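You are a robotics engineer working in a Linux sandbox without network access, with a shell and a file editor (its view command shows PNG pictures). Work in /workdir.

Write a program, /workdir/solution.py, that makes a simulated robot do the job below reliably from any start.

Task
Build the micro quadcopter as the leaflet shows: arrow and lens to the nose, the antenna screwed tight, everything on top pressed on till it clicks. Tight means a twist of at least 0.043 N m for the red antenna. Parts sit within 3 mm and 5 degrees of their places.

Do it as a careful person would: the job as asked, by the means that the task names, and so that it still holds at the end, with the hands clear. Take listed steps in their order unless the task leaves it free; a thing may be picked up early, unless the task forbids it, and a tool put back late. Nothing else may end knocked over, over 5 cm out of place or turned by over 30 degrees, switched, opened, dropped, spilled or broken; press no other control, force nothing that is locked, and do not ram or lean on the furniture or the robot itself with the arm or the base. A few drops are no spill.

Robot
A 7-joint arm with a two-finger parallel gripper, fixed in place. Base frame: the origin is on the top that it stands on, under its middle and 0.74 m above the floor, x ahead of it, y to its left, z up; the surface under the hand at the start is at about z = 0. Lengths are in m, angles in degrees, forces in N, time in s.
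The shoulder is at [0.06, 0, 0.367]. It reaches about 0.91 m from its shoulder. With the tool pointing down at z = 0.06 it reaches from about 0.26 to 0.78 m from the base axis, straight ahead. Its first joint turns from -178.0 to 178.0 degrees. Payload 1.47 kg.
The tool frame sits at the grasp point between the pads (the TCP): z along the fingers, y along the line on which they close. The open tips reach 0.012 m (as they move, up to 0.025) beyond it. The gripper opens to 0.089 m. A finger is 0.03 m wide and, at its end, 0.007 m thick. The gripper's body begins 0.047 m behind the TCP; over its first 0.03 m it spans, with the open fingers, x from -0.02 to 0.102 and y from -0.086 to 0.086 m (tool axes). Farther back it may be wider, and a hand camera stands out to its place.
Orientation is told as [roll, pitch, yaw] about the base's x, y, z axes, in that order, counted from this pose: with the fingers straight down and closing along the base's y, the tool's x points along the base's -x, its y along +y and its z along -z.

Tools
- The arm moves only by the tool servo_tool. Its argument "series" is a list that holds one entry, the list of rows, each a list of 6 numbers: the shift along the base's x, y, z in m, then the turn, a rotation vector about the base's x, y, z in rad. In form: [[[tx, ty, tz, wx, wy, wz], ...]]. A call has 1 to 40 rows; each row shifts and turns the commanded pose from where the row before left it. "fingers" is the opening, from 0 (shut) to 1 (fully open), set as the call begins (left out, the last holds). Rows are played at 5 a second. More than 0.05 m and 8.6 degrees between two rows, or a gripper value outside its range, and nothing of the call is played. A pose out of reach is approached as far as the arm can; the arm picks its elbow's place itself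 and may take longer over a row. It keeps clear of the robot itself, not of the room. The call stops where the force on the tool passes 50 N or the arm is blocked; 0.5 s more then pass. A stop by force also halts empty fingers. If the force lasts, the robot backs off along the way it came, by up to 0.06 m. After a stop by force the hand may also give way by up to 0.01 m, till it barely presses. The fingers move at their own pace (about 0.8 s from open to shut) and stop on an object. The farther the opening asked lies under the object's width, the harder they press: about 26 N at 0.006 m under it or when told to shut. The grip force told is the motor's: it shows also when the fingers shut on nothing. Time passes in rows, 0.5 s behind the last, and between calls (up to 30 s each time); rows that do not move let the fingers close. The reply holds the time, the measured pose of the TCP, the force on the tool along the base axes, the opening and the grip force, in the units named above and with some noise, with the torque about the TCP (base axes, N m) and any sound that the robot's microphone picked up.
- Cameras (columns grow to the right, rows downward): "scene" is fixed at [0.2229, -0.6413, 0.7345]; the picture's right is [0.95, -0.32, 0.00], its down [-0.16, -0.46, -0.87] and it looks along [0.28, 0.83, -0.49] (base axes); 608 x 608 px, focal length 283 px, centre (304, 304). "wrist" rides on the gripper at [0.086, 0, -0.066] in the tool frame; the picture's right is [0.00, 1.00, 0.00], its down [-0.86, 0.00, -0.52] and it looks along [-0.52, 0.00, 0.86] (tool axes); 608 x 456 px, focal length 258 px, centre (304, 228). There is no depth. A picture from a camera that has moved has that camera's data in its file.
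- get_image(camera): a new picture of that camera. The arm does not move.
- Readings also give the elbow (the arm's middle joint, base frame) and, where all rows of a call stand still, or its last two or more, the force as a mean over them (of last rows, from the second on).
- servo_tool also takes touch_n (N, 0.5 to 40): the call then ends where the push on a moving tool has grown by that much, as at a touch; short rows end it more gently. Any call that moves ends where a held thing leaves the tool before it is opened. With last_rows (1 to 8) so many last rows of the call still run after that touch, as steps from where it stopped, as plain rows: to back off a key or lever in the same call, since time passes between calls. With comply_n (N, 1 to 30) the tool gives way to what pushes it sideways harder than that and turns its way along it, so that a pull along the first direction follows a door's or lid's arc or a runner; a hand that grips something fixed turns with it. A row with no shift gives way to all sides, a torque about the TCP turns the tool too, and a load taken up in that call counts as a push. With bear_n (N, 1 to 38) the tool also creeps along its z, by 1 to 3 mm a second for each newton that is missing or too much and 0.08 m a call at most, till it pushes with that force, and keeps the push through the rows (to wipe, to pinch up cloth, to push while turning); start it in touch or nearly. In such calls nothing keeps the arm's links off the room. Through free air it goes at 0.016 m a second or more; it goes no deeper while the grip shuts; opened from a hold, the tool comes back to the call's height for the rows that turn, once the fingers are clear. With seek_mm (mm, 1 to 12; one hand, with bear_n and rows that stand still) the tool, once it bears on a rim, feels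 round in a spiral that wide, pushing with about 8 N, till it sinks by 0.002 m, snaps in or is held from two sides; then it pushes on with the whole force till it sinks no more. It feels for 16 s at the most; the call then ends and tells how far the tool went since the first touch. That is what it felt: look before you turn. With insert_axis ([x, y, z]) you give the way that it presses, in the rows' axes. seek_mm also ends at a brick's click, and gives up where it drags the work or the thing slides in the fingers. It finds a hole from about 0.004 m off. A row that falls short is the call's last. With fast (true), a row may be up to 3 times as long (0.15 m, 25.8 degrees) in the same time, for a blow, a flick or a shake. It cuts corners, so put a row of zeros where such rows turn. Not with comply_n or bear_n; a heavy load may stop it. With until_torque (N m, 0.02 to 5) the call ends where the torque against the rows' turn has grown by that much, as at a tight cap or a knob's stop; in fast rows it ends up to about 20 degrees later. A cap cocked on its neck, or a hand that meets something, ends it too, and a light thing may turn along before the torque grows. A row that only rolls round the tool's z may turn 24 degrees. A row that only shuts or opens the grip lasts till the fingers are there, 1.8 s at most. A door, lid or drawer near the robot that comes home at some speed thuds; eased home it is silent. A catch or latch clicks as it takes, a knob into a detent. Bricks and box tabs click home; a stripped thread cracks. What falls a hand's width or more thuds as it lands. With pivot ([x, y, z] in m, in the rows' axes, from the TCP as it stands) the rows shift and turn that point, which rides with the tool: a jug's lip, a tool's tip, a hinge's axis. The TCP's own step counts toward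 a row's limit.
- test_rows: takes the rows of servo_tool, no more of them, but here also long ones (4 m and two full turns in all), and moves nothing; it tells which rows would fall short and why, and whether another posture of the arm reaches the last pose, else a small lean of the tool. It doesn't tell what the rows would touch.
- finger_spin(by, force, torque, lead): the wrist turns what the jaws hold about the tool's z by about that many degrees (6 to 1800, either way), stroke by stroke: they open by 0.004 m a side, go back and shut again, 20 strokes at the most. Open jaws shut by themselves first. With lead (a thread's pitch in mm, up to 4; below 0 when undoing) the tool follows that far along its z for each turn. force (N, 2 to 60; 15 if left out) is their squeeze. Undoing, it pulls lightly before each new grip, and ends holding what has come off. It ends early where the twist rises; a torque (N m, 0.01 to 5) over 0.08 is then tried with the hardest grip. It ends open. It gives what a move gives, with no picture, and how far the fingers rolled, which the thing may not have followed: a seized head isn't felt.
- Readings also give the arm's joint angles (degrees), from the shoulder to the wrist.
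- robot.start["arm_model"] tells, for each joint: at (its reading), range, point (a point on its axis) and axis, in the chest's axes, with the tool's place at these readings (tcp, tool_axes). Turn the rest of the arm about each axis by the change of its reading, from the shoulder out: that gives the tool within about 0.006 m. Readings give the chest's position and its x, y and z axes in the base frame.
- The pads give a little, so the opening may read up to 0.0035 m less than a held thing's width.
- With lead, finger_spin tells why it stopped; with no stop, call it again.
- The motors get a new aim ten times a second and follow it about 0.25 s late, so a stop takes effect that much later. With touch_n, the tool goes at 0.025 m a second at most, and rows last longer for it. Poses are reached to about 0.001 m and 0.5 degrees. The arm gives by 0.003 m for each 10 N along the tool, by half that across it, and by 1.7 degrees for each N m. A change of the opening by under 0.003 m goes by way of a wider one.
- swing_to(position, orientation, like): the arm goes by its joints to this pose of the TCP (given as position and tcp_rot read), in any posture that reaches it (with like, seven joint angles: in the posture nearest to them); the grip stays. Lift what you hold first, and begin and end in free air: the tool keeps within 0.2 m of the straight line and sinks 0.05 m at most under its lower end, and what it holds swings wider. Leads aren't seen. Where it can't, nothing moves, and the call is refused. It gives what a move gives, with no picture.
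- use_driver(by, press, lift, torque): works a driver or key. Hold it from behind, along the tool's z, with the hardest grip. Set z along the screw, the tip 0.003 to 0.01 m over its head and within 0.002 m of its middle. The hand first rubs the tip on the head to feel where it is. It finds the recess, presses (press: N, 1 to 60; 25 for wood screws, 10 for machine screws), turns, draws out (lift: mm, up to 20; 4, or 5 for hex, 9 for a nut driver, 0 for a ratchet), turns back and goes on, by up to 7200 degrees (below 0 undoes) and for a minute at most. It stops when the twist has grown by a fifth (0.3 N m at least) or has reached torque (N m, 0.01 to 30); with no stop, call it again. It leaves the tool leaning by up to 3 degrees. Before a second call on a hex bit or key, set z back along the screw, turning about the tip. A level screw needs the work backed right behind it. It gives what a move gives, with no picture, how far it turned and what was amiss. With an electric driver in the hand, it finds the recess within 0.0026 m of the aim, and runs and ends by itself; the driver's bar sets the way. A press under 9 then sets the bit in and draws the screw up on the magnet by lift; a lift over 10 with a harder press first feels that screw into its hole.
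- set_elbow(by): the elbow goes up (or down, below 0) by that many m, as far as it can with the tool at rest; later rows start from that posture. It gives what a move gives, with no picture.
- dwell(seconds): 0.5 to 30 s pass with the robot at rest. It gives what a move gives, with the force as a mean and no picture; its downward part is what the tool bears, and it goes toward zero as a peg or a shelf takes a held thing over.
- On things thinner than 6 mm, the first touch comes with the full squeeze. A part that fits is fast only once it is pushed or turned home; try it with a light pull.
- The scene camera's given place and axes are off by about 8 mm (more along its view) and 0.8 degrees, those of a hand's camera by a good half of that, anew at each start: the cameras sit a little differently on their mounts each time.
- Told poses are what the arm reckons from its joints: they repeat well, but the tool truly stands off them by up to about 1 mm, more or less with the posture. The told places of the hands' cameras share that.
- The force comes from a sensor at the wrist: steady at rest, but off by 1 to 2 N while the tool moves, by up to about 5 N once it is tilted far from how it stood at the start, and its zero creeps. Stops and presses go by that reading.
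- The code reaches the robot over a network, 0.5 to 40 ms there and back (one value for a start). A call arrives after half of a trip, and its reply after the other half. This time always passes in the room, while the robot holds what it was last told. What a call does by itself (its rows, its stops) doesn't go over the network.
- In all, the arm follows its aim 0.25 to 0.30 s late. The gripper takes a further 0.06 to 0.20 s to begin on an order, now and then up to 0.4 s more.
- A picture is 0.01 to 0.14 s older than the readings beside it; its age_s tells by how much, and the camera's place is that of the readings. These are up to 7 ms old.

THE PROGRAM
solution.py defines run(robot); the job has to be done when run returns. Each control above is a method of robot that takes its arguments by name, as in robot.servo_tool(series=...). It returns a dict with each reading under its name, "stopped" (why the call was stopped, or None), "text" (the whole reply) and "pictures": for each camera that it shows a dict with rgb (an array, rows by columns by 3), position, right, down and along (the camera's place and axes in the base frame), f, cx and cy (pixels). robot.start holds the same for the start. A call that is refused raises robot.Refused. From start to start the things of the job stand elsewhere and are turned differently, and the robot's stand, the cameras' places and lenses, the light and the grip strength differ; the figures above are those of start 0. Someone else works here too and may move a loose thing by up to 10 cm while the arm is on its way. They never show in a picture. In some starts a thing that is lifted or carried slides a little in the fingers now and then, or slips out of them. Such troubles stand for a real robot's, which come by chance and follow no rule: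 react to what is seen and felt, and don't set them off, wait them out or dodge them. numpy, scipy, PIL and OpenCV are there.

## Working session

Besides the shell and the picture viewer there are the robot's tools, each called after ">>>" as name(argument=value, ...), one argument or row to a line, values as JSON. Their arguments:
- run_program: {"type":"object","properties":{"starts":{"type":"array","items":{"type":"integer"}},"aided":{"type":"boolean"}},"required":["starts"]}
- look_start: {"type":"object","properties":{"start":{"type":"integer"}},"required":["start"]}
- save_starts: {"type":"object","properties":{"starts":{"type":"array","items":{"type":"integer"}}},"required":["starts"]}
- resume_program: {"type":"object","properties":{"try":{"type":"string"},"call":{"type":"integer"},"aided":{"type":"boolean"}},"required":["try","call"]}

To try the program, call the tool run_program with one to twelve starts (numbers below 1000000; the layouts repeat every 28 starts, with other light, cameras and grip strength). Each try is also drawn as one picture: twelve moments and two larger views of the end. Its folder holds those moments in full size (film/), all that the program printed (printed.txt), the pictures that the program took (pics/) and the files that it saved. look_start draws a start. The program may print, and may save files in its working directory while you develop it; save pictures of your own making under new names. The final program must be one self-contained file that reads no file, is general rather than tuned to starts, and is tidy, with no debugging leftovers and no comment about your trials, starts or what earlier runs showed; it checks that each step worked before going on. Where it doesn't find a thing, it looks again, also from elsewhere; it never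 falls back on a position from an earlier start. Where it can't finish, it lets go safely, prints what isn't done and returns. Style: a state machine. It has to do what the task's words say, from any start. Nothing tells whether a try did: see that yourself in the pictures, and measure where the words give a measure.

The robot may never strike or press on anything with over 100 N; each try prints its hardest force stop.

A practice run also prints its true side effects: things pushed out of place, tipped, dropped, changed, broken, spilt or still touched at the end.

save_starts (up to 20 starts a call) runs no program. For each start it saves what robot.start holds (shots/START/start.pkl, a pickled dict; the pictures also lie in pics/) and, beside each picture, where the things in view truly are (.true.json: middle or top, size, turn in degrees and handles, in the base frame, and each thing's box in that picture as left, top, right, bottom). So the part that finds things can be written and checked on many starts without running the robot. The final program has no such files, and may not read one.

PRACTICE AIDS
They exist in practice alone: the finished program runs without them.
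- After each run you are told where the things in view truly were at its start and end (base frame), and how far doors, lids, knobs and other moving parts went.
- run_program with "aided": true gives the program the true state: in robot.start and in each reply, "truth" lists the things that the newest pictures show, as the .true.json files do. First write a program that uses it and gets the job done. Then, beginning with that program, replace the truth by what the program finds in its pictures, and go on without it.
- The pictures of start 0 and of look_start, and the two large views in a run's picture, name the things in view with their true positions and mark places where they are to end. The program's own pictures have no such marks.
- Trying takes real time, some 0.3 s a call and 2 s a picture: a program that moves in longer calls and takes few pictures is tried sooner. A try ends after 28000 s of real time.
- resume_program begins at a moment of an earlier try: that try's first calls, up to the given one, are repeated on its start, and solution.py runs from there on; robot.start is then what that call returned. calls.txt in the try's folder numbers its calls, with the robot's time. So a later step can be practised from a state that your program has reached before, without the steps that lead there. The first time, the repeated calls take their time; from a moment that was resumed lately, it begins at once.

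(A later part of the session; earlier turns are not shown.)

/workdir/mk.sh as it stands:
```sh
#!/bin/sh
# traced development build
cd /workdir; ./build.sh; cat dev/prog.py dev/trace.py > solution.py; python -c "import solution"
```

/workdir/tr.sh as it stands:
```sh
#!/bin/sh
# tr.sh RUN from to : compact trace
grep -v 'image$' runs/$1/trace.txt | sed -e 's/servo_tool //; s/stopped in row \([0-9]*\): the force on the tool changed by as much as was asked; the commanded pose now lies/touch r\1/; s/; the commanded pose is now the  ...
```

```bash
cd /workdir && grep -n '!!' runs/050_start112/trace.txt runs/050_start123/trace.txt runs/050_start120/trace.txt| grep -v straighten | cut -c1-150; ./tr.sh 050_start123 395 450 170
```

```text
runs/050_start112/trace.txt:329:  !! grip: the fingers missed the duct
runs/050_start112/trace.txt:409:  !! inspect: the duct is not where it was seen
runs/050_start123/trace.txt:501:  !! grip: the fingers missed the orange propeller
runs/050_start123/trace.txt:510:  !! inspect: the orange propeller is not where it was seen
runs/050_start123/trace.txt:531:  !! measure_hold: the orange propeller is not in the fingers as it should be
runs/050_start123/trace.txt:532:  !! seat: the orange propeller is not in the fingers as it should be
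runs/050_start120/trace.txt:161:  !! inspect: the battery is not where it was seen
  #395 t=651.7 1 p=[0.5755,0.1879,0.0817] rot=[-0.1,0.2,-179.9] F=[-0.3,0.3,0.2] w=0.0118 g=28.3 j=[31,38,-12,109,12,34,11]
  #396 t=652.5 1 p=[0.5753,0.1879,0.08] rot=[-0.1,0.1,-179.9] F=[-0.2,0.3,0.2] w=0.0118 g=27.8 j=[31,38,-11,109,12,34,11]
  #397 t=653.2 1 p=[0.5754,0.1879,0.0796] rot=[-0.1,0.2,-179.9] F=[-0.5,0.2,1.4] w=0.0118 g=27.4 j=[31,38,-11,109,13,34,11]
  #398 t=654.0 1 p=[0.5754,0.188,0.0796] rot=[-0.1,0.2,-179.9] F=[-0.2,0.4,1.6] w=0.0118 g=28.1 j=[31,38,-11,109,13,34,11]
  #399 t=654.7 1 p=[0.575,0.1876,0.0788] rot=[-0.1,0.0,-179.9] F=[-1.2,0.2,2.1] w=0.0118 g=28.5 j=[31,38,-11,109,13,34,11] HEARD snap
  pressed clicked=True height -0.2
  #400 t=655.7 1 {fingers: 0.207} p=[0.5749,0.1877,0.0777] rot=[-0.1,0.0,-179.9] F=[-0.2,0.4,0.0] w=0.0181 g=0.0 j=[31,38,-11,109,13,34,11]
  #401 t=657.0 4 p=[0.5743,0.1874,0.1173] rot=[-0.1,0.0,-179.9] F=[-0.4,0.4,0.1] w=0.0181 g=0.0 j=[32,33,-12,110,11,38,12]
== check #401 t=657.0 tries=0 built=11 green propeller (574.4,187.4,51.1) tilt 0.3 yaw -179.7 score 0.82
  on_seat True clicked=True score 0.70 off (-0.0,0.4,0.5) tilt 0.3 yaw 0.0
== choose #402 t=657.0 tries=0 built=12 
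== inspect #402 t=657.0 tries=0 built=12 orange propeller (407.7,141.9,18.1) tilt 0.0 yaw 171.4 score 0.79
  #404 t=659.7 7 {fingers: 1.0} p=[0.4091,0.1399,0.1093] rot=[-0.1,0.1,-179.9] F=[-0.3,0.3,0.0] w=0.0888 g=0.1 j=[37,10,-14,149,7,22,17]
  #407 t=664.0 18 {fingers: 1.0} p=[0.4074,0.1429,0.1089] rot=[0.2,-0.1,-59.9] F=[-0.4,0.1,0.0] w=0.0888 g=0.1 j=[17,10,5,149,-2,21,-96]
== grip #408 t=664.0 tries=0 built=12 orange propeller (408.1,141.7,18.1) tilt 0.0 yaw 171.6 score 0.85
  grip_for 0.3s direct=True w=11.4 open=27.4 lean=0 slant=0 heading=-31 at=[-0.   0.  28.4]
  #409 t=666.0 1 {fingers: 0.308} p=[0.4074,0.1429,0.1088] rot=[0.2,-0.1,-60.0] F=[-0.4,0.3,0.2] w=0.0266 g=0.0 j=[17,10,5,149,-2,21,-96]
  #411 t=670.5 19 p=[0.4074,0.1404,0.0863] rot=[-0.1,0.0,171.6] F=[-0.1,0.9,0.2] w=0.0266 g=0.0 j=[37,15,-13,148,11,17,22]
  confirm True (408.0,141.6,18.1) tilt 0.0 yaw 171.5
  #414 t=672.7 8 {touch_n: 4} p=[0.4075,0.1412,0.0462] rot=[0.0,-0.1,171.5] F=[-0.3,0.4,0.2] w=0.0266 g=0.2 j=[35,23,-9,146,19,11,16]
  #415 t=673.9 1 {fingers: 0.0} p=[0.4069,0.1404,0.0463] rot=[-0.1,0.0,171.5] F=[-0.2,0.4,0.0] w=0.0 g=22.3 j=[34,23,-9,146,19,11,16]
  #416 t=675.0 1 {fingers: 0.308} p=[0.4068,0.1403,0.0462] rot=[0.0,0.0,171.5] F=[-0.3,0.3,0.1] w=0.0266 g=0.0 j=[34,23,-9,146,19,11,16]
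  #417 t=676.5 5 p=[0.4073,0.1406,0.0862] rot=[-0.1,0.0,171.5] F=[-0.2,0.3,-0.2] w=0.0266 g=0.1 j=[39,15,-15,148,13,18,21]
  !! grip: the fingers missed the orange propeller
== choose #417 t=676.5 tries=1 built=12 orange propeller (408.0,141.6,18.1) tilt 0.0 yaw 171.5 score 0.85
== inspect #417 t=676.5 tries=1 built=12 orange propeller (408.0,141.6,18.1) tilt 0.0 yaw 171.5 score 0.85
  #419 t=678.1 4 {fingers: 1.0} p=[0.4093,0.1404,0.1091] rot=[-0.1,0.1,-179.9] F=[-0.5,0.1,-0.1] w=0.0888 g=0.0 j=[40,11,-16,148,8,22,16]
  #422 t=682.4 18 {fingers: 1.0} p=[0.4072,0.1426,0.1088] rot=[0.2,0.0,-60.3] F=[-0.3,0.2,-0.1] w=0.0888 g=0.1 j=[19,10,3,149,-1,21,-96]
  discover 0.4s missing 0 frame (525.1,229.9,26.0) tilt 0.0 yaw 0.0
     orange propeller (363.9,210.3,18.1) tilt 0.0 yaw 21.1 0.83
  !! inspect: the orange propeller is not where it was seen
== choose #423 t=682.4 tries=2 built=12 orange propeller (408.0,141.6,18.1) tilt 0.0 yaw 171.5 score 0.85
== inspect #423 t=682.4 tries=2 built=12 orange propeller (363.9,210.3,18.1) tilt 0.0 yaw 21.1 score 0.83
  #425 t=686.4 13 {fingers: 1.0} p=[0.3648,0.2111,0.1091] rot=[0.0,0.0,-120.0] F=[-0.1,0.2,0.1] w=0.0888 g=0.0 j=[36,9,-1,150,0,21,-26]
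  #428 t=690.7 18 {fingers: 1.0} p=[0.3633,0.2074,0.1094] rot=[-0.2,-0.2,119.9] F=[-0.6,0.3,0.0] w=0.0888 g=0.1 j=[55,9,-19,150,9,21,88]
== grip #429 t=690.7 tries=2 built=12 orange propeller (364.1,210.2,18.1) tilt 0.0 yaw -158.9 score 0.87
  grip_for 0.3s direct=True w=11.4 open=27.4 lean=0 slant=0 heading=-14 at=[-0.   0.  28.4]
  #430 t=692.9 1 {fingers: 0.308} p=[0.3632,0.2074,0.1094] rot=[-0.2,-0.2,120.0] F=[-0.4,0.2,0.0] w=0.0274 g=0.2 j=[55,9,-19,150,9,21,88]
  #432 t=696.1 13 p=[0.3636,0.2102,0.0864] rot=[0.0,-0.1,-159.1] F=[-0.3,0.2,0.1] w=0.0274 g=0.0 j=[42,14,-6,150,5,17,10]
  confirm True (364.1,210.3,18.1) tilt 0.0 yaw -158.9
  #435 t=698.4 8 {touch_n: 4} p=[0.3634,0.2101,0.047] rot=[-0.1,0.0,-159.3] F=[-0.2,0.1,0.1] w=0.0274 g=0.0 j=[39,22,-3,148,8,10,8]
  #436 t=699.7 1 {fingers: 0.0} p=[0.3632,0.21,0.0469] rot=[0.0,-0.1,-159.2] F=[-0.3,0.3,0.1] w=0.0118 g=28.1 j=[39,22,-3,148,8,10,8]
  #437 t=701.1 4 p=[0.3639,0.2101,0.0868] rot=[0.0,0.0,-158.8] F=[-0.3,0.3,0.2] w=0.0118 g=27.7 j=[41,14,-6,150,5,17,10]
  hold moved 0.67 turned 0.3 score 0.63 part (364.5,210.1,58.5) tilt 0.1 yaw -158.8
== seat #438 t=701.1 tries=2 built=12 orange propeller (364.1,210.3,18.1) tilt 0.0 yaw -158.9 score 0.87
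  #440 t=704.5 12 p=[0.5745,0.2727,0.0982] rot=[-0.1,-0.1,180.0] F=[-0.4,0.1,0.0] w=0.0118 g=28.1 j=[38,40,-11,100,11,40,21]
  !! measure_hold: the orange propeller is not in the fingers as it should be
  !! seat: the orange propeller is not in the fingers as it should be
== set_down #441 t=704.5 tries=3 built=12 orange propeller (364.1,210.3,18.1) tilt 0.0 yaw -158.9 score 0.87
  #443 t=707.4 11 p=[0.3647,0.2495,0.0709] rot=[-0.1,-0.3,-142.2] F=[-0.3,0.2,0.2] w=0.0118 g=27.6 j=[45,20,-4,144,6,17,-3]
  hold moved 5.09 turned 55.3 score 0.37 part (368.1,253.6,43.4) tilt 52.6 yaw -123.3
  #446 t=709.5 7 p=[0.3713,0.2602,0.0765] rot=[12.9,-31.4,-143.7] F=[-0.5,0.2,0.4] w=0.0118 g=28.2 j=[52,38,-8,109,-4,66,7]
  hold moved 5.44 turned 54.3 score 0.53 part (363.3,246.3,51.2) tilt 34.6 yaw -117.5
  #449 t=711.9 8 p=[0.3612,0.2513,0.0729] rot=[7.3,2.6,-142.1] F=[-0.3,0.3,0.1] w=0.0118 g=28.4 j=[56,20,-14,146,-12,13,17]
  hold moved 0.28 turned 0.6 score 0.52 part (365.2,249.6,43.3) tilt 0.5 yaw -119.7
```

```bash
cd /workdir && sed -n '305,332p;395,415p' runs/050_start112/trace.txt | cut -c1-200
```

```text
  #256 t=463.3 servo_tool 4 {} p=[0.3247, 0.2371, 0.1085] rot=[-0.1, 0.4, -133.5] F=[0.3, 0.2, 0.0] w=0.0648 g=0.0 j=[37, 7, 5, 153, -1, 19, -4]
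== check #256 t=463.3 tries=0 built=5 duct (326.0,237.9,38.7) tilt 0.2 yaw 120.1 score 0.76
  #257 image
  on_seat True clicked=True score 0.80 off (-0.0,-0.2,1.7) tilt 0.1 yaw 0.0
== choose #257 t=463.3 tries=0 built=6 
== inspect #257 t=463.3 tries=0 built=6 duct (187.6,153.9,18.0) tilt 0.0 yaw 41.7 score 0.81
  #259 t=468.5 servo_tool 19 {'fingers': 1.0} p=[0.2014, 0.1687, 0.1022] rot=[19.9, 1.6, 135.5] F=[-0.2, 0.3, -0.2] w=0.0888 g=0.0 j=[44, 0, 6, 162, 0, 38, 95]
  #260 image
  #262 t=475.7 servo_tool 32 {'fingers': 1.0} p=[0.2043, 0.1799, 0.0991] rot=[-19.7, 3.5, -30.7] F=[0.0, 0.4, -0.2] w=0.0888 g=0.1 j=[51, 2, 0, 160, 1, 38, -100]
  #263 image
  #265 t=481.5 servo_tool 19 {'fingers': 1.0} p=[0.2086, 0.1738, 0.0998] rot=[-3.6, -19.9, -119.5] F=[-0.2, 0.2, -0.4] w=0.0888 g=0.1 j=[45, 2, 5, 160, 0, 39, -10]
  #266 image
  #268 t=489.0 servo_tool 26 {'fingers': 1.0} p=[0.1989, 0.1792, 0.1017] rot=[-7.2, 19.0, 28.9] F=[0.3, 0.3, 0.0] w=0.0888 g=0.0 j=[51, 1, 1, 160, 1, 39, -159]
  #269 image
== grip #269 t=489.0 tries=0 built=6 duct (187.7,154.5,18.9) tilt 0.1 yaw 41.6 score 0.79
  grip_for 0.6s direct=True w=58.0 open=74.0 lean=30 slant=30 heading=-52 at=[ 4.7 -4.7 27.4]
  #270 t=492.8 servo_tool 1 {'fingers': 0.832} p=[0.1988, 0.1789, 0.1013] rot=[-7.2, 18.9, 28.8] F=[0.1, 0.2, -0.6] w=0.0739 g=0.1 j=[51, 1, 1, 160, 1, 39, -159]
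  #272 t=500.7 servo_tool 36 {} p=[0.1943, 0.1534, 0.0858] rot=[0.0, -30.0, 176.7] F=[0.1, 0.2, -0.4] w=0.0739 g=0.1 j=[32, 6, 3, 161, 28, 41, 13]
  #273 image
  confirm True (187.8,154.4,18.8) tilt 0.0 yaw 41.6
  #275 t=503.4 servo_tool 8 {'touch_n': 4} p=[0.1949, 0.1538, 0.0464] rot=[0.0, -29.9, 176.7] F=[0.2, 0.2, 0.0] w=0.0739 g=0.1 j=[38, 16, -1, 159, 36, 34, 5]
  #276 t=505.1 servo_tool 1 {'fingers': 0.0} p=[0.1945, 0.1536, 0.0466] rot=[-0.1, -29.9, 176.8] F=[-0.8, -0.3, 1.8] w=0.0 g=22.0 j=[38, 16, -1, 159, 36, 34, 5]
  #277 t=506.6 servo_tool 1 {'fingers': 0.832} p=[0.1944, 0.1537, 0.0459] rot=[-0.2, -29.9, 176.9] F=[-0.1, 0.6, -0.2] w=0.0739 g=0.0 j=[38, 17, -1, 159, 36, 34, 5]
  #278 t=508.0 servo_tool 4 {} p=[0.1942, 0.1533, 0.0857] rot=[-0.2, -29.8, 176.8] F=[-0.1, 0.4, -0.4] w=0.0739 g=0.0 j=[38, 6, -3, 161, 29, 41, 12]
  !! grip: the fingers missed the duct
== choose #278 t=508.0 tries=1 built=6 duct (187.8,154.4,18.8) tilt 0.0 yaw 41.6 score 0.79
== inspect #278 t=508.0 tries=1 built=6 duct (115.5,376.1,18.0) tilt 0.0 yaw 116.6 score 0.80
  #280 t=511.1 servo_tool 12 {'fingers': 1.0} p=[0.1201, 0.3739, 0.106] rot=[0.1, 0.2, -135.2] F=[0.3, 0.6, -0.5] w=0.0888 g=0.0 j=[67, 11, 13, 148, -7, 21, 42]
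  #334 t=591.4 servo_tool 4 {} p=[0.4256, 0.2375, 0.1068] rot=[0.2, 0.4, -14.7] F=[0.2, 0.4, -0.1] w=0.0648 g=0.2 j=[-10, 25, 40, 134, -31, 30, -110]
== check #334 t=591.4 tries=0 built=7 duct (425.7,237.7,38.2) tilt 0.2 yaw -120.0 score 0.71
  #335 image
  on_seat True clicked=True score 0.82 off (0.2,0.1,1.8) tilt 0.2 yaw -0.0
== choose #335 t=591.4 tries=0 built=8 
== inspect #335 t=591.4 tries=0 built=8 duct (187.8,154.4,18.8) tilt 0.0 yaw 41.6 score 0.79
  #336 t=592.5 set_elbow  {'by': 0.3} p=[0.4259, 0.2376, 0.107] rot=[0.2, 0.4, -14.7] F=[-0.3, 0.5, 0.1] w=0.0648 g=0.0 j=[-3, 22, 33, 135, -25, 29, -114]
  #338 t=595.8 servo_tool 11 {'fingers': 1.0} p=[0.2043, 0.1804, 0.1006] rot=[-19.7, 3.1, -30.8] F=[-0.2, 0.4, -0.1] w=0.0888 g=0.1 j=[4, 2, 47, 160, -3, 39, -97]
  #339 image
  #340 t=596.7 set_elbow  {'by': 0.3} p=[0.2046, 0.1805, 0.1004] rot=[-19.6, 3.2, -30.7] F=[-0.4, 0.5, 0.1] w=0.0888 g=0.1 j=[4, 2, 47, 160, -3, 38, -97]
  #342 t=604.0 servo_tool 32 {'fingers': 1.0} p=[0.2025, 0.1681, 0.1034] rot=[19.9, 1.8, 135.4] F=[0.0, 0.2, 0.1] w=0.0888 g=0.0 j=[-36, -10, 89, 161, 16, 40, 83]
  #343 image
  discover 0.6s missing 0 frame (375.7,280.0,26.0) tilt 0.0 yaw -0.1
     duct (201.9,242.2,19.1) tilt 0.1 yaw 38.9 0.84
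  !! inspect: the duct is not where it was seen
== choose #343 t=604.0 tries=1 built=8 duct (187.8,154.4,18.8) tilt 0.0 yaw 41.6 score 0.79
== inspect #343 t=604.0 tries=1 built=8 duct (201.9,242.2,19.1) tilt 0.1 yaw 38.9 score 0.84
  #344 t=606.0 set_elbow  {'by': 0.3} p=[0.2027, 0.1681, 0.1033] rot=[19.9, 1.8, 135.5] F=[0.0, 0.2, 0.2] w=0.0888 g=0.1 j=[-35, -10, 89, 161, 16, 40, 83]
  !! straighten [-35.4, -9.5, 89.3, 161.4, 15.8, 40.1, 83.1] vs [ 50.  -1.  -0. 162.  -0.  39.  95.]
  #346 t=609.6 servo_tool 15 {} p=[0.3752, 0.2802, 0.3412] rot=[0.2, -0.1, 131.3] F=[0.1, 0.4, 0.3] w=0.0888 g=0.0 j=[-15, -16, 52, 124, 14, 66, 79]
  #347 t=611.9 swing_to  {} p=[0.3755, 0.28, 0.3397] rot=[0.1, 0.0, -138.5] F=[0.0, 0.7, 0.1] w=0.0888 g=0.0 j=[40, -10, 2, 125, 0, 64, 0]
```

```bash
cd /workdir && export OMP_NUM_THREADS=1 OPENBLAS_NUM_THREADS=1 && ./mk.sh && cp dev/prog.py tmp/prog_055.py && (nohup python tmp/c3.py 71 500 12 > tmp/c3_71.txt 2>&1 &)
```

```text
(no output)
```

>>> run_program(
  starts=[133,145,146,147,124,125,126,127,128,129,130,131],
)

```text
start 133: the program ran to its end; ended at 773 s after 489 calls; force stops 0; side effects: none; picture: runs/055_start133/film.png
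truly, at the start (base frame, m): green flight controller middle [0.585, 0.216, 0.025], turned 88.0 degrees; blue camera middle [0.828, 0.129, 0.01], turned 105.0 degrees; yellow cover middle [0.628, 0.105, 0.013], turned 166.0 degrees; slim purple battery middle [0.519, 0.377, 0.028], turned 70.0 degrees; red antenna middle [0.315, 0.387, 0.048], turned 129.0 degrees; white duct middle [0.521, 0.129, 0.024], turned 176.0 degrees; white duct middle [0.299, 0.102, 0.011], turned 171.0 degrees; white duct middle [0.175, 0.375, 0.025], turned 144.0 degrees; white duct middle [0.335, 0.305, 0.029], turned 0.0 degrees; orange propeller middle [0.786, 0.35, 0.007], turned 104.0 degrees; orange propeller middle [0.739, 0.415, 0.025], turned -105.0 degrees; green propeller middle [0.706, 0.226, 0.025], turned 58.0 degrees; green propeller middle [0.461, 0.173, 0.025], turned -80.0 degrees; quadcopter leaflet middle [0.458, 0.542, 0.133], turned 0.0 degrees; carbon frame middle [0.475, 0.28, 0.042], turned 0.0 degrees; blue jig board middle [0.475, 0.28, 0.017], turned 0.0 degrees
truly, at the end (base frame, m): blue camera middle [0.475, 0.229, 0.047], turned 0.0 degrees; yellow cover middle [0.475, 0.28, 0.05], turned -180.0 degrees; slim purple battery middle [0.475, 0.28, 0.066], turned 0.0 degrees; red antenna middle [0.475, 0.327, 0.072], turned 119.0 degrees; white duct middle [0.525, 0.238, 0.048], turned 119.0 degrees; white duct middle [0.525, 0.322, 0.048], turned 117.0 degrees; white duct middle [0.425, 0.322, 0.048], turned -119.0 degrees; white duct middle [0.425, 0.238, 0.048], turned 0.0 degrees; orange propeller middle [0.425, 0.238, 0.058], turned 0.0 degrees; orange propeller middle [0.525, 0.322, 0.058], turned 0.0 degrees; green propeller middle [0.425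, 0.322, 0.058], turned 0.0 degrees; green propeller middle [0.525, 0.238, 0.058], turned -180.0 degrees; carbon frame middle [0.475, 0.28, 0.042], turned 0.0 degrees; quadcopter leaflet middle [0.458, 0.542, 0.133], turned 0.0 degrees; blue jig board middle [0.475, 0.28, 0.017], turned 0.0 degrees
The quadcopter is built.
clock 773.1 calls 489 cpu 78 rss 360

start 145: the program ran to its end; ended at 799 s after 486 calls; force stops 0; side effects: none; picture: runs/055_start145/film.png
truly, at the start (base frame, m): green flight controller middle [0.688, 0.105, 0.007], turned -3.0 degrees; blue camera middle [0.323, 0.233, 0.028], turned 155.0 degrees; yellow cover middle [0.769, 0.335, 0.013], turned -92.0 degrees; slim purple battery middle [0.563, 0.112, 0.01], turned 52.0 degrees; red antenna middle [0.17, 0.319, 0.048], turned -84.0 degrees; white duct middle [0.185, 0.205, 0.029], turned 0.0 degrees; white duct middle [0.305, 0.131, 0.025], turned 20.0 degrees; white duct middle [0.41, 0.081, 0.011], turned -66.0 degrees; white duct middle [0.316, 0.341, 0.029], turned 176.0 degrees; orange propeller middle [0.727, 0.237, 0.007], turned 98.0 degrees; orange propeller middle [0.573, 0.243, 0.025], turned -164.0 degrees; green propeller middle [0.768, 0.242, 0.007], turned -98.0 degrees; green propeller middle [0.632, 0.265, 0.025], turned -88.0 degrees; carbon frame middle [0.425, 0.28, 0.042], turned 0.0 degrees; blue jig board middle [0.425, 0.28, 0.017], turned 0.0 degrees; quadcopter leaflet middle [0.437, 0.547, 0.133], turned -1.0 degrees
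truly, at the end (base frame, m): blue camera middle [0.425, 0.228, 0.047], turned -1.0 degrees; yellow cover middle [0.426, 0.28, 0.05], turned 0.0 degrees; slim purple battery middle [0.426, 0.28, 0.066], turned -1.0 degrees; red antenna middle [0.426, 0.327, 0.072], turned -117.0 degrees; white duct middle [0.376, 0.322, 0.048], turned 120.0 degrees; white duct middle [0.476, 0.238, 0.048], turned 118.0 degrees; white duct middle [0.476, 0.322, 0.048], turned 120.0 degrees; white duct middle [0.376, 0.238, 0.048], turned 120.0 degrees; orange propeller middle [0.476, 0.322, 0.058], turned 0.0 degrees; orange propeller middle [0.376, 0.238, 0.058], turned 180.0 degrees; green propeller middle [0.476, 0.238, 0.058], turned -1.0 degrees; green propeller middle [0.376, 0.322, 0.058], turned 180.0 degrees; carbon frame middle [0.426, 0.28, 0.042], turned 0.0 degrees; blue jig board middle [0.425, 0.28, 0.017], turned 0.0 degrees; quadcopter leaflet middle [0.437, 0.547, 0.133], turned -1.0 degrees
SEAT: the duct slipped out of the fingers
The quadcopter is built.
clock 798.9 calls 486 cpu 96 rss 361

start 146: the program ran to its end; ended at 794 s after 491 calls; force stops 0; side effects: none; picture: runs/055_start146/film.png
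truly, at the start (base frame, m): green flight controller middle [0.62, 0.108, 0.007], turned -58.0 degrees; blue camera middle [0.607, 0.177, 0.028], turned 46.0 degrees; yellow cover middle [0.756, 0.108, 0.013], turned -141.0 degrees; slim purple battery middle [0.518, 0.141, 0.028], turned -135.0 degrees; red antenna middle [0.397, 0.167, 0.048], turned -134.0 degrees; white duct middle [0.235, 0.205, 0.029], turned 0.0 degrees; white duct middle [0.593, 0.367, 0.029], turned 155.0 degrees; white duct middle [0.345, 0.086, 0.011], turned -43.0 degrees; white duct middle [0.314, 0.347, 0.029], turned 28.0 degrees; orange propeller middle [0.428, 0.083, 0.007], turned 132.0 degrees; orange propeller middle [0.826, 0.296, 0.007], turned 90.0 degrees; green propeller middle [0.687, 0.191, 0.025], turned 159.0 degrees; green propeller middle [0.462, 0.368, 0.025], turned -166.0 degrees; landing pad middle [-0.02, 0.316, 0.001], its own corners [[-0.187, 0.159, 0.001], [0.14, 0.155, 0.001], [0.138, 0.485, 0.001], [-0.043, 0.375, 0.001]], 88% lying open; quadcopter leaflet middle [0.49, 0.538, 0.133], turned -1.0 degrees; carbon frame middle [0.475, 0.28, 0.042], turned 0.0 degrees
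truly, at the end (base frame, m): blue camera middle [0.475, 0.229, 0.047], turned -1.0 degrees; yellow cover middle [0.475, 0.28, 0.05], turned 0.0 degrees; slim purple battery middle [0.475, 0.28, 0.066], turned 0.0 degrees; red antenna middle [0.475, 0.327, 0.072], turned 121.0 degrees; white duct middle [0.525, 0.238, 0.048], turned 120.0 degrees; white duct middle [0.425, 0.238, 0.048], turned 120.0 degrees; white duct middle [0.525, 0.322, 0.048], turned 0.0 degrees; white duct middle [0.425, 0.322, 0.048], turned 119.0 degrees; orange propeller middle [0.525, 0.322, 0.058], turned 180.0 degrees; orange propeller middle [0.425, 0.238, 0.058], turned 0.0 degrees; green propeller middle [0.425, 0.322, 0.058], turned -180.0 degrees; green propeller middle [0.525, 0.238, 0.058], turned 180.0 degrees; carbon frame middle [0.475, 0.28, 0.042], turned 0.0 degrees; blue jig board middle [0.475, 0.28, 0.017], turned 0.0 degrees; quadcopter leaflet middle [0.49, 0.538, 0.133], turned -1.0 degrees
GRIP: the flight controller has been moved
INSPECT: the flight controller is not where it was seen
GRIP: the battery slipped out of the fingers
The quadcopter is built.
clock 793.5 calls 491 cpu 90 rss 361

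start 147: the program ran to its end; ended at 821 s after 514 calls; force stops 0; side effects: none; picture: runs/055_start147/film.png
truly, at the start (base frame, m): green flight controller middle [0.723, 0.18, 0.025], turned -19.0 degrees; blue camera middle [0.802, 0.163, 0.01], turned -78.0 degrees; yellow cover middle [0.723, 0.068, 0.017], turned -66.0 degrees; slim purple battery middle [0.667, 0.168, 0.028], turned 177.0 degrees; red antenna middle [0.398, 0.331, 0.048], turned -177.0 degrees; white duct middle [0.425, 0.063, 0.02], turned -129.0 degrees; white duct middle [0.308, 0.05, 0.011], turned -113.0 degrees; white duct middle [0.317, 0.166, 0.029], turned -47.0 degrees; white duct middle [0.319, 0.333, 0.029], turned -24.0 degrees; orange propeller middle [0.801, 0.257, 0.007], turned 101.0 degrees; orange propeller middle [0.762, 0.363, 0.025], turned 113.0 degrees; green propeller middle [0.517, 0.073, 0.007], turned 166.0 degrees; green propeller middle [0.497, 0.346, 0.025], turned 114.0 degrees; carbon frame middle [0.475, 0.23, 0.042], turned 0.0 degrees; landing pad middle [-0.02, 0.266, 0.001], its own corners [[-0.187, 0.109, 0.001], [0.14, 0.105, 0.001], [0.139, 0.435, 0.001], [-0.043, 0.325, 0.001]], 88% lying open; quadcopter leaflet middle [0.499, 0.502, 0.133], turned 1.0 degrees
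truly, at the end (base frame, m): blue camera middle [0.475, 0.178, 0.047], turned 0.0 degrees; yellow cover middle [0.475, 0.23, 0.05], turned 0.0 degrees; slim purple battery middle [0.475, 0.23, 0.066], turned 1.0 degrees; red antenna middle [0.475, 0.277, 0.072], turned 39.0 degrees; white duct middle [0.425, 0.272, 0.048], turned -120.0 degrees; white duct middle [0.525, 0.272, 0.048], turned -120.0 degrees; white duct middle [0.525, 0.188, 0.048], turned -119.0 degrees; white duct middle [0.425, 0.188, 0.048], turned 120.0 degrees; orange propeller middle [0.425, 0.188, 0.058], turned 0.0 degrees; orange propeller middle [0.525, 0.272, 0.058], turned 0.0 degrees; green propeller middle [0.525, 0.188, 0.058], turned -180.0 degrees; green propeller middle [0.425, 0.272, 0.058], turned 0.0 degrees; carbon frame middle [0.475, 0.23, 0.042], turned 0.0 degrees; blue jig board middle [0.475, 0.23, 0.017], turned 0.0 degrees; quadcopter leaflet middle [0.499, 0.502, 0.133], turned 1.0 degrees
SEAT: the flight controller slipped out of the fingers
The quadcopter is built.
clock 820.6 calls 514 cpu 91 rss 364

start 124: the program ran to its end; ended at 710 s after 451 calls; force stops 0; side effects: none; picture: runs/055_start124/film.png
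truly, at the start (base frame, m): green flight controller middle [0.501, 0.383, 0.025], turned 45.0 degrees; blue camera middle [0.674, 0.282, 0.028], turned -37.0 degrees; yellow cover middle [0.622, 0.35, 0.031], turned 168.0 degrees; slim purple battery middle [0.708, 0.356, 0.028], turned -166.0 degrees; red antenna middle [0.555, 0.257, 0.048], turned 71.0 degrees; white duct middle [0.252, 0.091, 0.011], turned 110.0 degrees; white duct middle [0.285, 0.205, 0.029], turned 0.0 degrees; white duct middle [0.185, 0.305, 0.029], turned 0.0 degrees; white duct middle [0.307, 0.339, 0.029], turned -56.0 degrees; orange propeller middle [0.35, 0.152, 0.025], turned 9.0 degrees; orange propeller middle [0.691, 0.184, 0.025], turned 146.0 degrees; green propeller middle [0.493, 0.175, 0.025], turned 12.0 degrees; green propeller middle [0.576, 0.101, 0.006], turned -179.0 degrees; carbon frame middle [0.425, 0.28, 0.042], turned 0.0 degrees; blue jig board middle [0.425, 0.28, 0.017], turned 0.0 degrees
truly, at the end (base frame, m): blue camera middle [0.425, 0.228, 0.047], turned 0.0 degrees; yellow cover middle [0.425, 0.28, 0.05], turned -180.0 degrees; slim purple battery middle [0.425, 0.28, 0.066], turned 0.0 degrees; red antenna middle [0.426, 0.327, 0.072], turned 85.0 degrees; white duct middle [0.476, 0.322, 0.048], turned 115.0 degrees; white duct middle [0.475, 0.238, 0.048], turned 120.0 degrees; white duct middle [0.375, 0.238, 0.048], turned -1.0 degrees; white duct middle [0.376, 0.322, 0.048], turned -120.0 degrees; orange propeller middle [0.476, 0.322, 0.058], turned 0.0 degrees; orange propeller middle [0.375, 0.238, 0.058], turned -180.0 degrees; green propeller middle [0.376, 0.322, 0.058], turned 0.0 degrees; green propeller middle [0.475, 0.238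, 0.058], turned 180.0 degrees; carbon frame middle [0.425, 0.28, 0.042], turned 0.0 degrees; blue jig board middle [0.425, 0.28, 0.017], turned 0.0 degrees; quadcopter leaflet middle [0.539, 0.545, 0.133], turned -4.0 degrees
The quadcopter is built.
clock 710.0 calls 451 cpu 74 rss 361

start 125: the program ran to its end; ended at 703 s after 446 calls; force stops 0; side effects: none; picture: runs/055_start125/film.png
truly, at the start (base frame, m): green flight controller middle [0.608, 0.041, 0.007], turned -69.0 degrees; blue camera middle [0.441, 0.059, 0.01], turned -114.0 degrees; yellow cover middle [0.72, 0.168, 0.031], turned -136.0 degrees; slim purple battery middle [0.501, 0.077, 0.021], turned -38.0 degrees; red antenna middle [0.253, 0.101, 0.048], turned 109.0 degrees; white duct middle [0.297, 0.331, 0.029], turned 175.0 degrees; white duct middle [0.287, 0.155, 0.029], turned -3.0 degrees; white duct middle [0.292, 0.238, 0.029], turned 173.0 degrees; white duct middle [0.312, 0.039, 0.011], turned -170.0 degrees; orange propeller middle [0.79, 0.278, 0.007], turned -131.0 degrees; orange propeller middle [0.725, 0.355, 0.025], turned -97.0 degrees; green propeller middle [0.618, 0.117, 0.025], turned -17.0 degrees; green propeller middle [0.606, 0.313, 0.025], turned -81.0 degrees; carbon frame middle [0.475, 0.23, 0.042], turned 0.0 degrees; blue jig board middle [0.475, 0.23, 0.017], turned 0.0 degrees; quadcopter leaflet middle [0.402, 0.503, 0.133], turned 3.0 degrees
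truly, at the end (base frame, m): blue camera middle [0.475, 0.178, 0.047], turned 0.0 degrees; yellow cover middle [0.475, 0.229, 0.05], turned 0.0 degrees; slim purple battery middle [0.475, 0.229, 0.066], turned 0.0 degrees; red antenna middle [0.475, 0.276, 0.072], turned 129.0 degrees; white duct middle [0.525, 0.187, 0.048], turned 119.0 degrees; white duct middle [0.425, 0.272, 0.048], turned 120.0 degrees; white duct middle [0.425, 0.188, 0.048], turned 120.0 degrees; white duct middle [0.525, 0.271, 0.048], turned -119.0 degrees; orange propeller middle [0.425, 0.188, 0.058], turned 0.0 degrees; orange propeller middle [0.525, 0.271, 0.058], turned 180.0 degrees; green propeller middle [0.525, 0.187, 0.058], turned 0.0 degrees; green propeller middle [0.425, 0.272, 0.058], turned -180.0 degrees; carbon frame middle [0.475, 0.229, 0.042], turned 0.0 degrees; blue jig board middle [0.475, 0.23, 0.017], turned 0.0 degrees; quadcopter leaflet middle [0.402, 0.503, 0.133], turned 3.0 degrees
The quadcopter is built.
clock 703.0 calls 446 cpu 75 rss 361

start 126: the program ran to its end; ended at 734 s after 485 calls; force stops 0; side effects: none; picture: runs/055_start126/film.png
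truly, at the start (base frame, m): green flight controller middle [0.574, 0.311, 0.025], turned 136.0 degrees; blue camera middle [0.637, 0.362, 0.028], turned -70.0 degrees; yellow cover middle [0.781, 0.219, 0.017], turned 3.0 degrees; slim purple battery middle [0.637, 0.225, 0.028], turned -88.0 degrees; red antenna middle [0.543, 0.405, 0.048], turned -43.0 degrees; white duct middle [0.363, 0.093, 0.011], turned 169.0 degrees; white duct middle [0.31, 0.202, 0.029], turned -83.0 degrees; white duct middle [0.223, 0.38, 0.029], turned -103.0 degrees; white duct middle [0.353, 0.282, 0.029], turned -3.0 degrees; orange propeller middle [0.661, 0.285, 0.025], turned 65.0 degrees; orange propeller middle [0.661, 0.104, 0.007], turned -139.0 degrees; green propeller middle [0.586, 0.091, 0.007], turned 160.0 degrees; green propeller middle [0.425, 0.199, 0.025], turned 9.0 degrees; carbon frame middle [0.475, 0.28, 0.042], turned 0.0 degrees; blue jig board middle [0.475, 0.28, 0.017], turned 0.0 degrees; quadcopter leaflet middle [0.493, 0.56, 0.133], turned -2.0 degrees
truly, at the end (base frame, m): blue camera middle [0.475, 0.228, 0.047], turned 0.0 degrees; yellow cover middle [0.475, 0.28, 0.05], turned -180.0 degrees; slim purple battery middle [0.475, 0.28, 0.066], turned 1.0 degrees; red antenna middle [0.475, 0.327, 0.072], turned -21.0 degrees; white duct middle [0.525, 0.322, 0.048], turned 115.0 degrees; white duct middle [0.425, 0.322, 0.048], turned -120.0 degrees; white duct middle [0.525, 0.238, 0.048], turned 0.0 degrees; white duct middle [0.425, 0.238, 0.048], turned 0.0 degrees; orange propeller middle [0.525, 0.322, 0.058], turned 0.0 degrees; orange propeller middle [0.425, 0.238, 0.058], turned 180.0 degrees; green propeller middle [0.525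, 0.238, 0.058], turned -180.0 degrees; green propeller middle [0.425, 0.322, 0.058], turned -179.0 degrees; carbon frame middle [0.475, 0.28, 0.042], turned 0.0 degrees; blue jig board middle [0.475, 0.28, 0.017], turned 0.0 degrees; quadcopter leaflet middle [0.493, 0.56, 0.133], turned -2.0 degrees
The quadcopter is built.
clock 733.6 calls 485 cpu 80 rss 362

start 127: the program ran to its end; ended at 734 s after 442 calls; force stops 0; side effects: none; picture: runs/055_start127/film.png
truly, at the start (base frame, m): green flight controller middle [0.755, 0.331, 0.025], turned 144.0 degrees; blue camera middle [0.599, 0.098, 0.028], turned -180.0 degrees; yellow cover middle [0.793, 0.138, 0.013], turned 58.0 degrees; slim purple battery middle [0.744, 0.047, 0.01], turned 162.0 degrees; red antenna middle [0.332, 0.299, 0.048], turned 156.0 degrees; white duct middle [0.235, 0.155, 0.029], turned 0.0 degrees; white duct middle [0.502, 0.076, 0.023], turned 37.0 degrees; white duct middle [0.231, 0.304, 0.029], turned -156.0 degrees; white duct middle [0.335, 0.125, 0.029], turned -46.0 degrees; orange propeller middle [0.522, 0.326, 0.025], turned -16.0 degrees; orange propeller middle [0.636, 0.045, 0.007], turned 120.0 degrees; green propeller middle [0.821, 0.32, 0.007], turned -131.0 degrees; green propeller middle [0.668, 0.215, 0.025], turned 107.0 degrees; carbon frame middle [0.475, 0.23, 0.042], turned 0.0 degrees; blue jig board middle [0.475, 0.23, 0.017], turned 0.0 degrees
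truly, at the end (base frame, m): blue camera middle [0.475, 0.178, 0.047], turned 0.0 degrees; yellow cover middle [0.475, 0.23, 0.05], turned 180.0 degrees; slim purple battery middle [0.475, 0.23, 0.066], turned 0.0 degrees; red antenna middle [0.475, 0.277, 0.072], turned 139.0 degrees; white duct middle [0.425, 0.188, 0.048], turned 0.0 degrees; white duct middle [0.525, 0.272, 0.048], turned 0.0 degrees; white duct middle [0.525, 0.188, 0.048], turned 120.0 degrees; white duct middle [0.425, 0.272, 0.048], turned -118.0 degrees; orange propeller middle [0.425, 0.188, 0.058], turned 0.0 degrees; orange propeller middle [0.525, 0.272, 0.058], turned -179.0 degrees; green propeller middle [0.525, 0.188, 0.058], turned -179.0 degrees; green propeller middle [0.425, 0.272, 0.058], turned 0.0 degrees; carbon frame middle [0.475, 0.23, 0.042], turned 0.0 degrees; blue jig board middle [0.475, 0.23, 0.017], turned 0.0 degrees; quadcopter leaflet middle [0.577, 0.505, 0.133], turned -1.0 degrees
INSPECT: the duct is not where it was seen
The quadcopter is built.
clock 734.5 calls 442 cpu 81 rss 362

start 128: the program ran to its end; ended at 741 s after 456 calls; force stops 0; side effects: none; picture: runs/055_start128/film.png
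truly, at the start (base frame, m): green flight controller middle [0.523, 0.287, 0.025], turned -136.0 degrees; blue camera middle [0.777, 0.264, 0.01], turned 137.0 degrees; yellow cover middle [0.595, 0.24, 0.031], turned 53.0 degrees; slim purple battery middle [0.459, 0.162, 0.028], turned 135.0 degrees; red antenna middle [0.113, 0.338, 0.03], turned 79.0 degrees; white duct middle [0.185, 0.205, 0.029], turned 0.0 degrees; white duct middle [0.284, 0.155, 0.029], turned -75.0 degrees; white duct middle [0.185, 0.305, 0.029], turned 0.0 degrees; white duct middle [0.237, 0.383, 0.029], turned -171.0 degrees; orange propeller middle [0.314, 0.255, 0.025], turned 144.0 degrees; orange propeller middle [0.634, 0.092, 0.007], turned -43.0 degrees; green propeller middle [0.768, 0.352, 0.007], turned 35.0 degrees; green propeller middle [0.688, 0.158, 0.025], turned 157.0 degrees; quadcopter leaflet middle [0.361, 0.555, 0.133], turned 3.0 degrees; carbon frame middle [0.425, 0.28, 0.042], turned 0.0 degrees; blue jig board middle [0.425, 0.28, 0.017], turned 0.0 degrees
truly, at the end (base frame, m): blue camera middle [0.425, 0.228, 0.047], turned 0.0 degrees; yellow cover middle [0.425, 0.28, 0.05], turned 180.0 degrees; slim purple battery middle [0.425, 0.28, 0.066], turned -1.0 degrees; red antenna middle [0.426, 0.327, 0.072], turned 47.0 degrees; white duct middle [0.376, 0.322, 0.048], turned 0.0 degrees; white duct middle [0.476, 0.322, 0.048], turned -119.0 degrees; white duct middle [0.375, 0.238, 0.048], turned -2.0 degrees; white duct middle [0.475, 0.238, 0.048], turned 119.0 degrees; orange propeller middle [0.476, 0.322, 0.058], turned 180.0 degrees; orange propeller middle [0.375, 0.238, 0.058], turned 0.0 degrees; green propeller middle [0.475, 0.238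, 0.058], turned 0.0 degrees; green propeller middle [0.376, 0.322, 0.058], turned 180.0 degrees; carbon frame middle [0.425, 0.28, 0.042], turned 0.0 degrees; blue jig board middle [0.425, 0.28, 0.017], turned 0.0 degrees; quadcopter leaflet middle [0.361, 0.555, 0.133], turned 3.0 degrees
GRIP: the fingers missed the battery
INSPECT: the battery is not where it was seen
The quadcopter is built.
clock 741.0 calls 456 cpu 78 rss 361

start 129: the program ran to its end; ended at 847 s after 550 calls; force stops 0; side effects: none; picture: runs/055_start129/film.png
truly, at the start (base frame, m): green flight controller middle [0.65, 0.288, 0.025], turned -18.0 degrees; blue camera middle [0.207, 0.366, 0.028], turned 122.0 degrees; yellow cover middle [0.518, 0.114, 0.024], turned -21.0 degrees; slim purple battery middle [0.701, 0.114, 0.009], turned 117.0 degrees; red antenna middle [0.611, 0.389, 0.048], turned 140.0 degrees; white duct middle [0.425, 0.097, 0.011], turned 5.0 degrees; white duct middle [0.305, 0.317, 0.029], turned -45.0 degrees; white duct middle [0.185, 0.305, 0.029], turned 0.0 degrees; white duct middle [0.332, 0.106, 0.011], turned -118.0 degrees; orange propeller middle [0.745, 0.217, 0.007], turned 3.0 degrees; orange propeller middle [0.615, 0.119, 0.007], turned -2.0 degrees; green propeller middle [0.443, 0.382, 0.025], turned 124.0 degrees; green propeller middle [0.666, 0.396, 0.025], turned -98.0 degrees; carbon frame middle [0.425, 0.28, 0.042], turned 0.0 degrees
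truly, at the end (base frame, m): blue camera middle [0.425, 0.228, 0.047], turned -1.0 degrees; yellow cover middle [0.425, 0.279, 0.05], turned 0.0 degrees; slim purple battery middle [0.425, 0.279, 0.066], turned -1.0 degrees; red antenna middle [0.425, 0.326, 0.072], turned 15.0 degrees; white duct middle [0.375, 0.321, 0.048], turned 120.0 degrees; white duct middle [0.375, 0.237, 0.048], turned -119.0 degrees; white duct middle [0.475, 0.321, 0.048], turned -1.0 degrees; white duct middle [0.475, 0.237, 0.048], turned 120.0 degrees; orange propeller middle [0.375, 0.237, 0.058], turned -1.0 degrees; orange propeller middle [0.475, 0.321, 0.058], turned 180.0 degrees; green propeller middle [0.375, 0.321, 0.058], turned -180.0 degrees; green propeller middle [0.475, 0.237, 0.058], turned -180.0 degrees; carbon frame middle [0.425, 0.279, 0.042], turned 0.0 degrees; blue jig board middle [0.425, 0.28, 0.017], turned 0.0 degrees; quadcopter leaflet middle [0.367, 0.547, 0.133], turned -4.0 degrees
GRIP: the duct has been moved
INSPECT: the duct is not where it was seen
The quadcopter is built.
clock 846.7 calls 550 cpu 90 rss 366

start 130: the program ran to its end; ended at 856 s after 548 calls; force stops 0; side effects: none; picture: runs/055_start130/film.png
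truly, at the start (base frame, m): green flight controller middle [0.465, 0.387, 0.025], turned 117.0 degrees; blue camera middle [0.589, 0.402, 0.028], turned 124.0 degrees; yellow cover middle [0.687, 0.407, 0.023], turned 91.0 degrees; slim purple battery middle [0.713, 0.273, 0.01], turned 38.0 degrees; red antenna middle [0.248, 0.246, 0.048], turned 43.0 degrees; white duct middle [0.236, 0.129, 0.024], turned -93.0 degrees; white duct middle [0.096, 0.399, 0.029], turned -53.0 degrees; white duct middle [0.344, 0.151, 0.029], turned -16.0 degrees; white duct middle [0.192, 0.319, 0.029], turned 112.0 degrees; orange propeller middle [0.549, 0.241, 0.025], turned 141.0 degrees; orange propeller middle [0.578, 0.327, 0.025], turned -138.0 degrees; green propeller middle [0.466, 0.106, 0.007], turned 87.0 degrees; green propeller middle [0.294, 0.284, 0.025], turned -93.0 degrees; carbon frame middle [0.375, 0.28, 0.042], turned 0.0 degrees; quadcopter leaflet middle [0.447, 0.551, 0.133], turned 3.0 degrees; blue jig board middle [0.375, 0.28, 0.017], turned 0.0 degrees
truly, at the end (base frame, m): blue camera middle [0.375, 0.228, 0.047], turned 0.0 degrees; yellow cover middle [0.375, 0.28, 0.05], turned 180.0 degrees; slim purple battery middle [0.375, 0.28, 0.066], turned 0.0 degrees; red antenna middle [0.376, 0.327, 0.072], turned 33.0 degrees; white duct middle [0.426, 0.321, 0.048], turned -120.0 degrees; white duct middle [0.425, 0.237, 0.048], turned -119.0 degrees; white duct middle [0.326, 0.322, 0.048], turned 121.0 degrees; white duct middle [0.325, 0.238, 0.048], turned 120.0 degrees; orange propeller middle [0.426, 0.321, 0.058], turned 180.0 degrees; orange propeller middle [0.325, 0.238, 0.058], turned 180.0 degrees; green propeller middle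 [0.326, 0.322, 0.058], turned 0.0 degrees; green propeller middle [0.425, 0.237, 0.058], turned 0.0 degrees; carbon frame middle [0.375, 0.28, 0.042], turned 0.0 degrees; blue jig board middle [0.375, 0.28, 0.017], turned 0.0 degrees; quadcopter leaflet middle [0.447, 0.551, 0.133], turned 3.0 degrees
GRIP: no clear way
GRIP: the fingers missed the green propeller
INSPECT: the green propeller is not where it was seen
The quadcopter is built.
clock 856.2 calls 548 cpu 89 rss 364

start 131: the program ran to its end; ended at 708 s after 442 calls; force stops 0; side effects: none; picture: runs/055_start131/film.png
truly, at the start (base frame, m): green flight controller middle [0.474, 0.129, 0.016], turned 25.0 degrees; blue camera middle [0.683, 0.104, 0.01], turned 60.0 degrees; yellow cover middle [0.74, 0.38, 0.017], turned -152.0 degrees; slim purple battery middle [0.525, 0.196, 0.028], turned 16.0 degrees; red antenna middle [0.169, 0.331, 0.048], turned 75.0 degrees; white duct middle [0.185, 0.205, 0.029], turned 0.0 degrees; white duct middle [0.272, 0.172, 0.029], turned -90.0 degrees; white duct middle [0.296, 0.328, 0.029], turned 96.0 degrees; white duct middle [0.618, 0.373, 0.029], turned -1.0 degrees; orange propeller middle [0.249, 0.251, 0.025], turned 98.0 degrees; orange propeller middle [0.534, 0.126, 0.015], turned 80.0 degrees; green propeller middle [0.556, 0.378, 0.025], turned -76.0 degrees; green propeller middle [0.375, 0.171, 0.025], turned -143.0 degrees; carbon frame middle [0.425, 0.28, 0.042], turned 0.0 degrees; blue jig board middle [0.425, 0.28, 0.017], turned 0.0 degrees
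truly, at the end (base frame, m): blue camera middle [0.425, 0.229, 0.047], turned 0.0 degrees; yellow cover middle [0.425, 0.28, 0.05], turned -180.0 degrees; slim purple battery middle [0.425, 0.28, 0.066], turned 0.0 degrees; red antenna middle [0.425, 0.327, 0.072], turned 48.0 degrees; white duct middle [0.475, 0.238, 0.048], turned -5.0 degrees; white duct middle [0.375, 0.322, 0.048], turned -119.0 degrees; white duct middle [0.375, 0.238, 0.048], turned -120.0 degrees; white duct middle [0.475, 0.322, 0.048], turned 1.0 degrees; orange propeller middle [0.475, 0.322, 0.058], turned 0.0 degrees; orange propeller middle [0.375, 0.238, 0.058], turned -2.0 degrees; green propeller middle [0.375, 0.322, 0.058], turned -180.0 degrees; green propeller middle [0.475, 0.238, 0.058], turned -180.0 degrees; carbon frame middle [0.425, 0.28, 0.042], turned 0.0 degrees; blue jig board middle [0.425, 0.28, 0.017], turned 0.0 degrees; quadcopter leaflet middle [0.404, 0.552, 0.133], turned -2.0 degrees
The quadcopter is built.
clock 707.6 calls 442 cpu 74 rss 363
```

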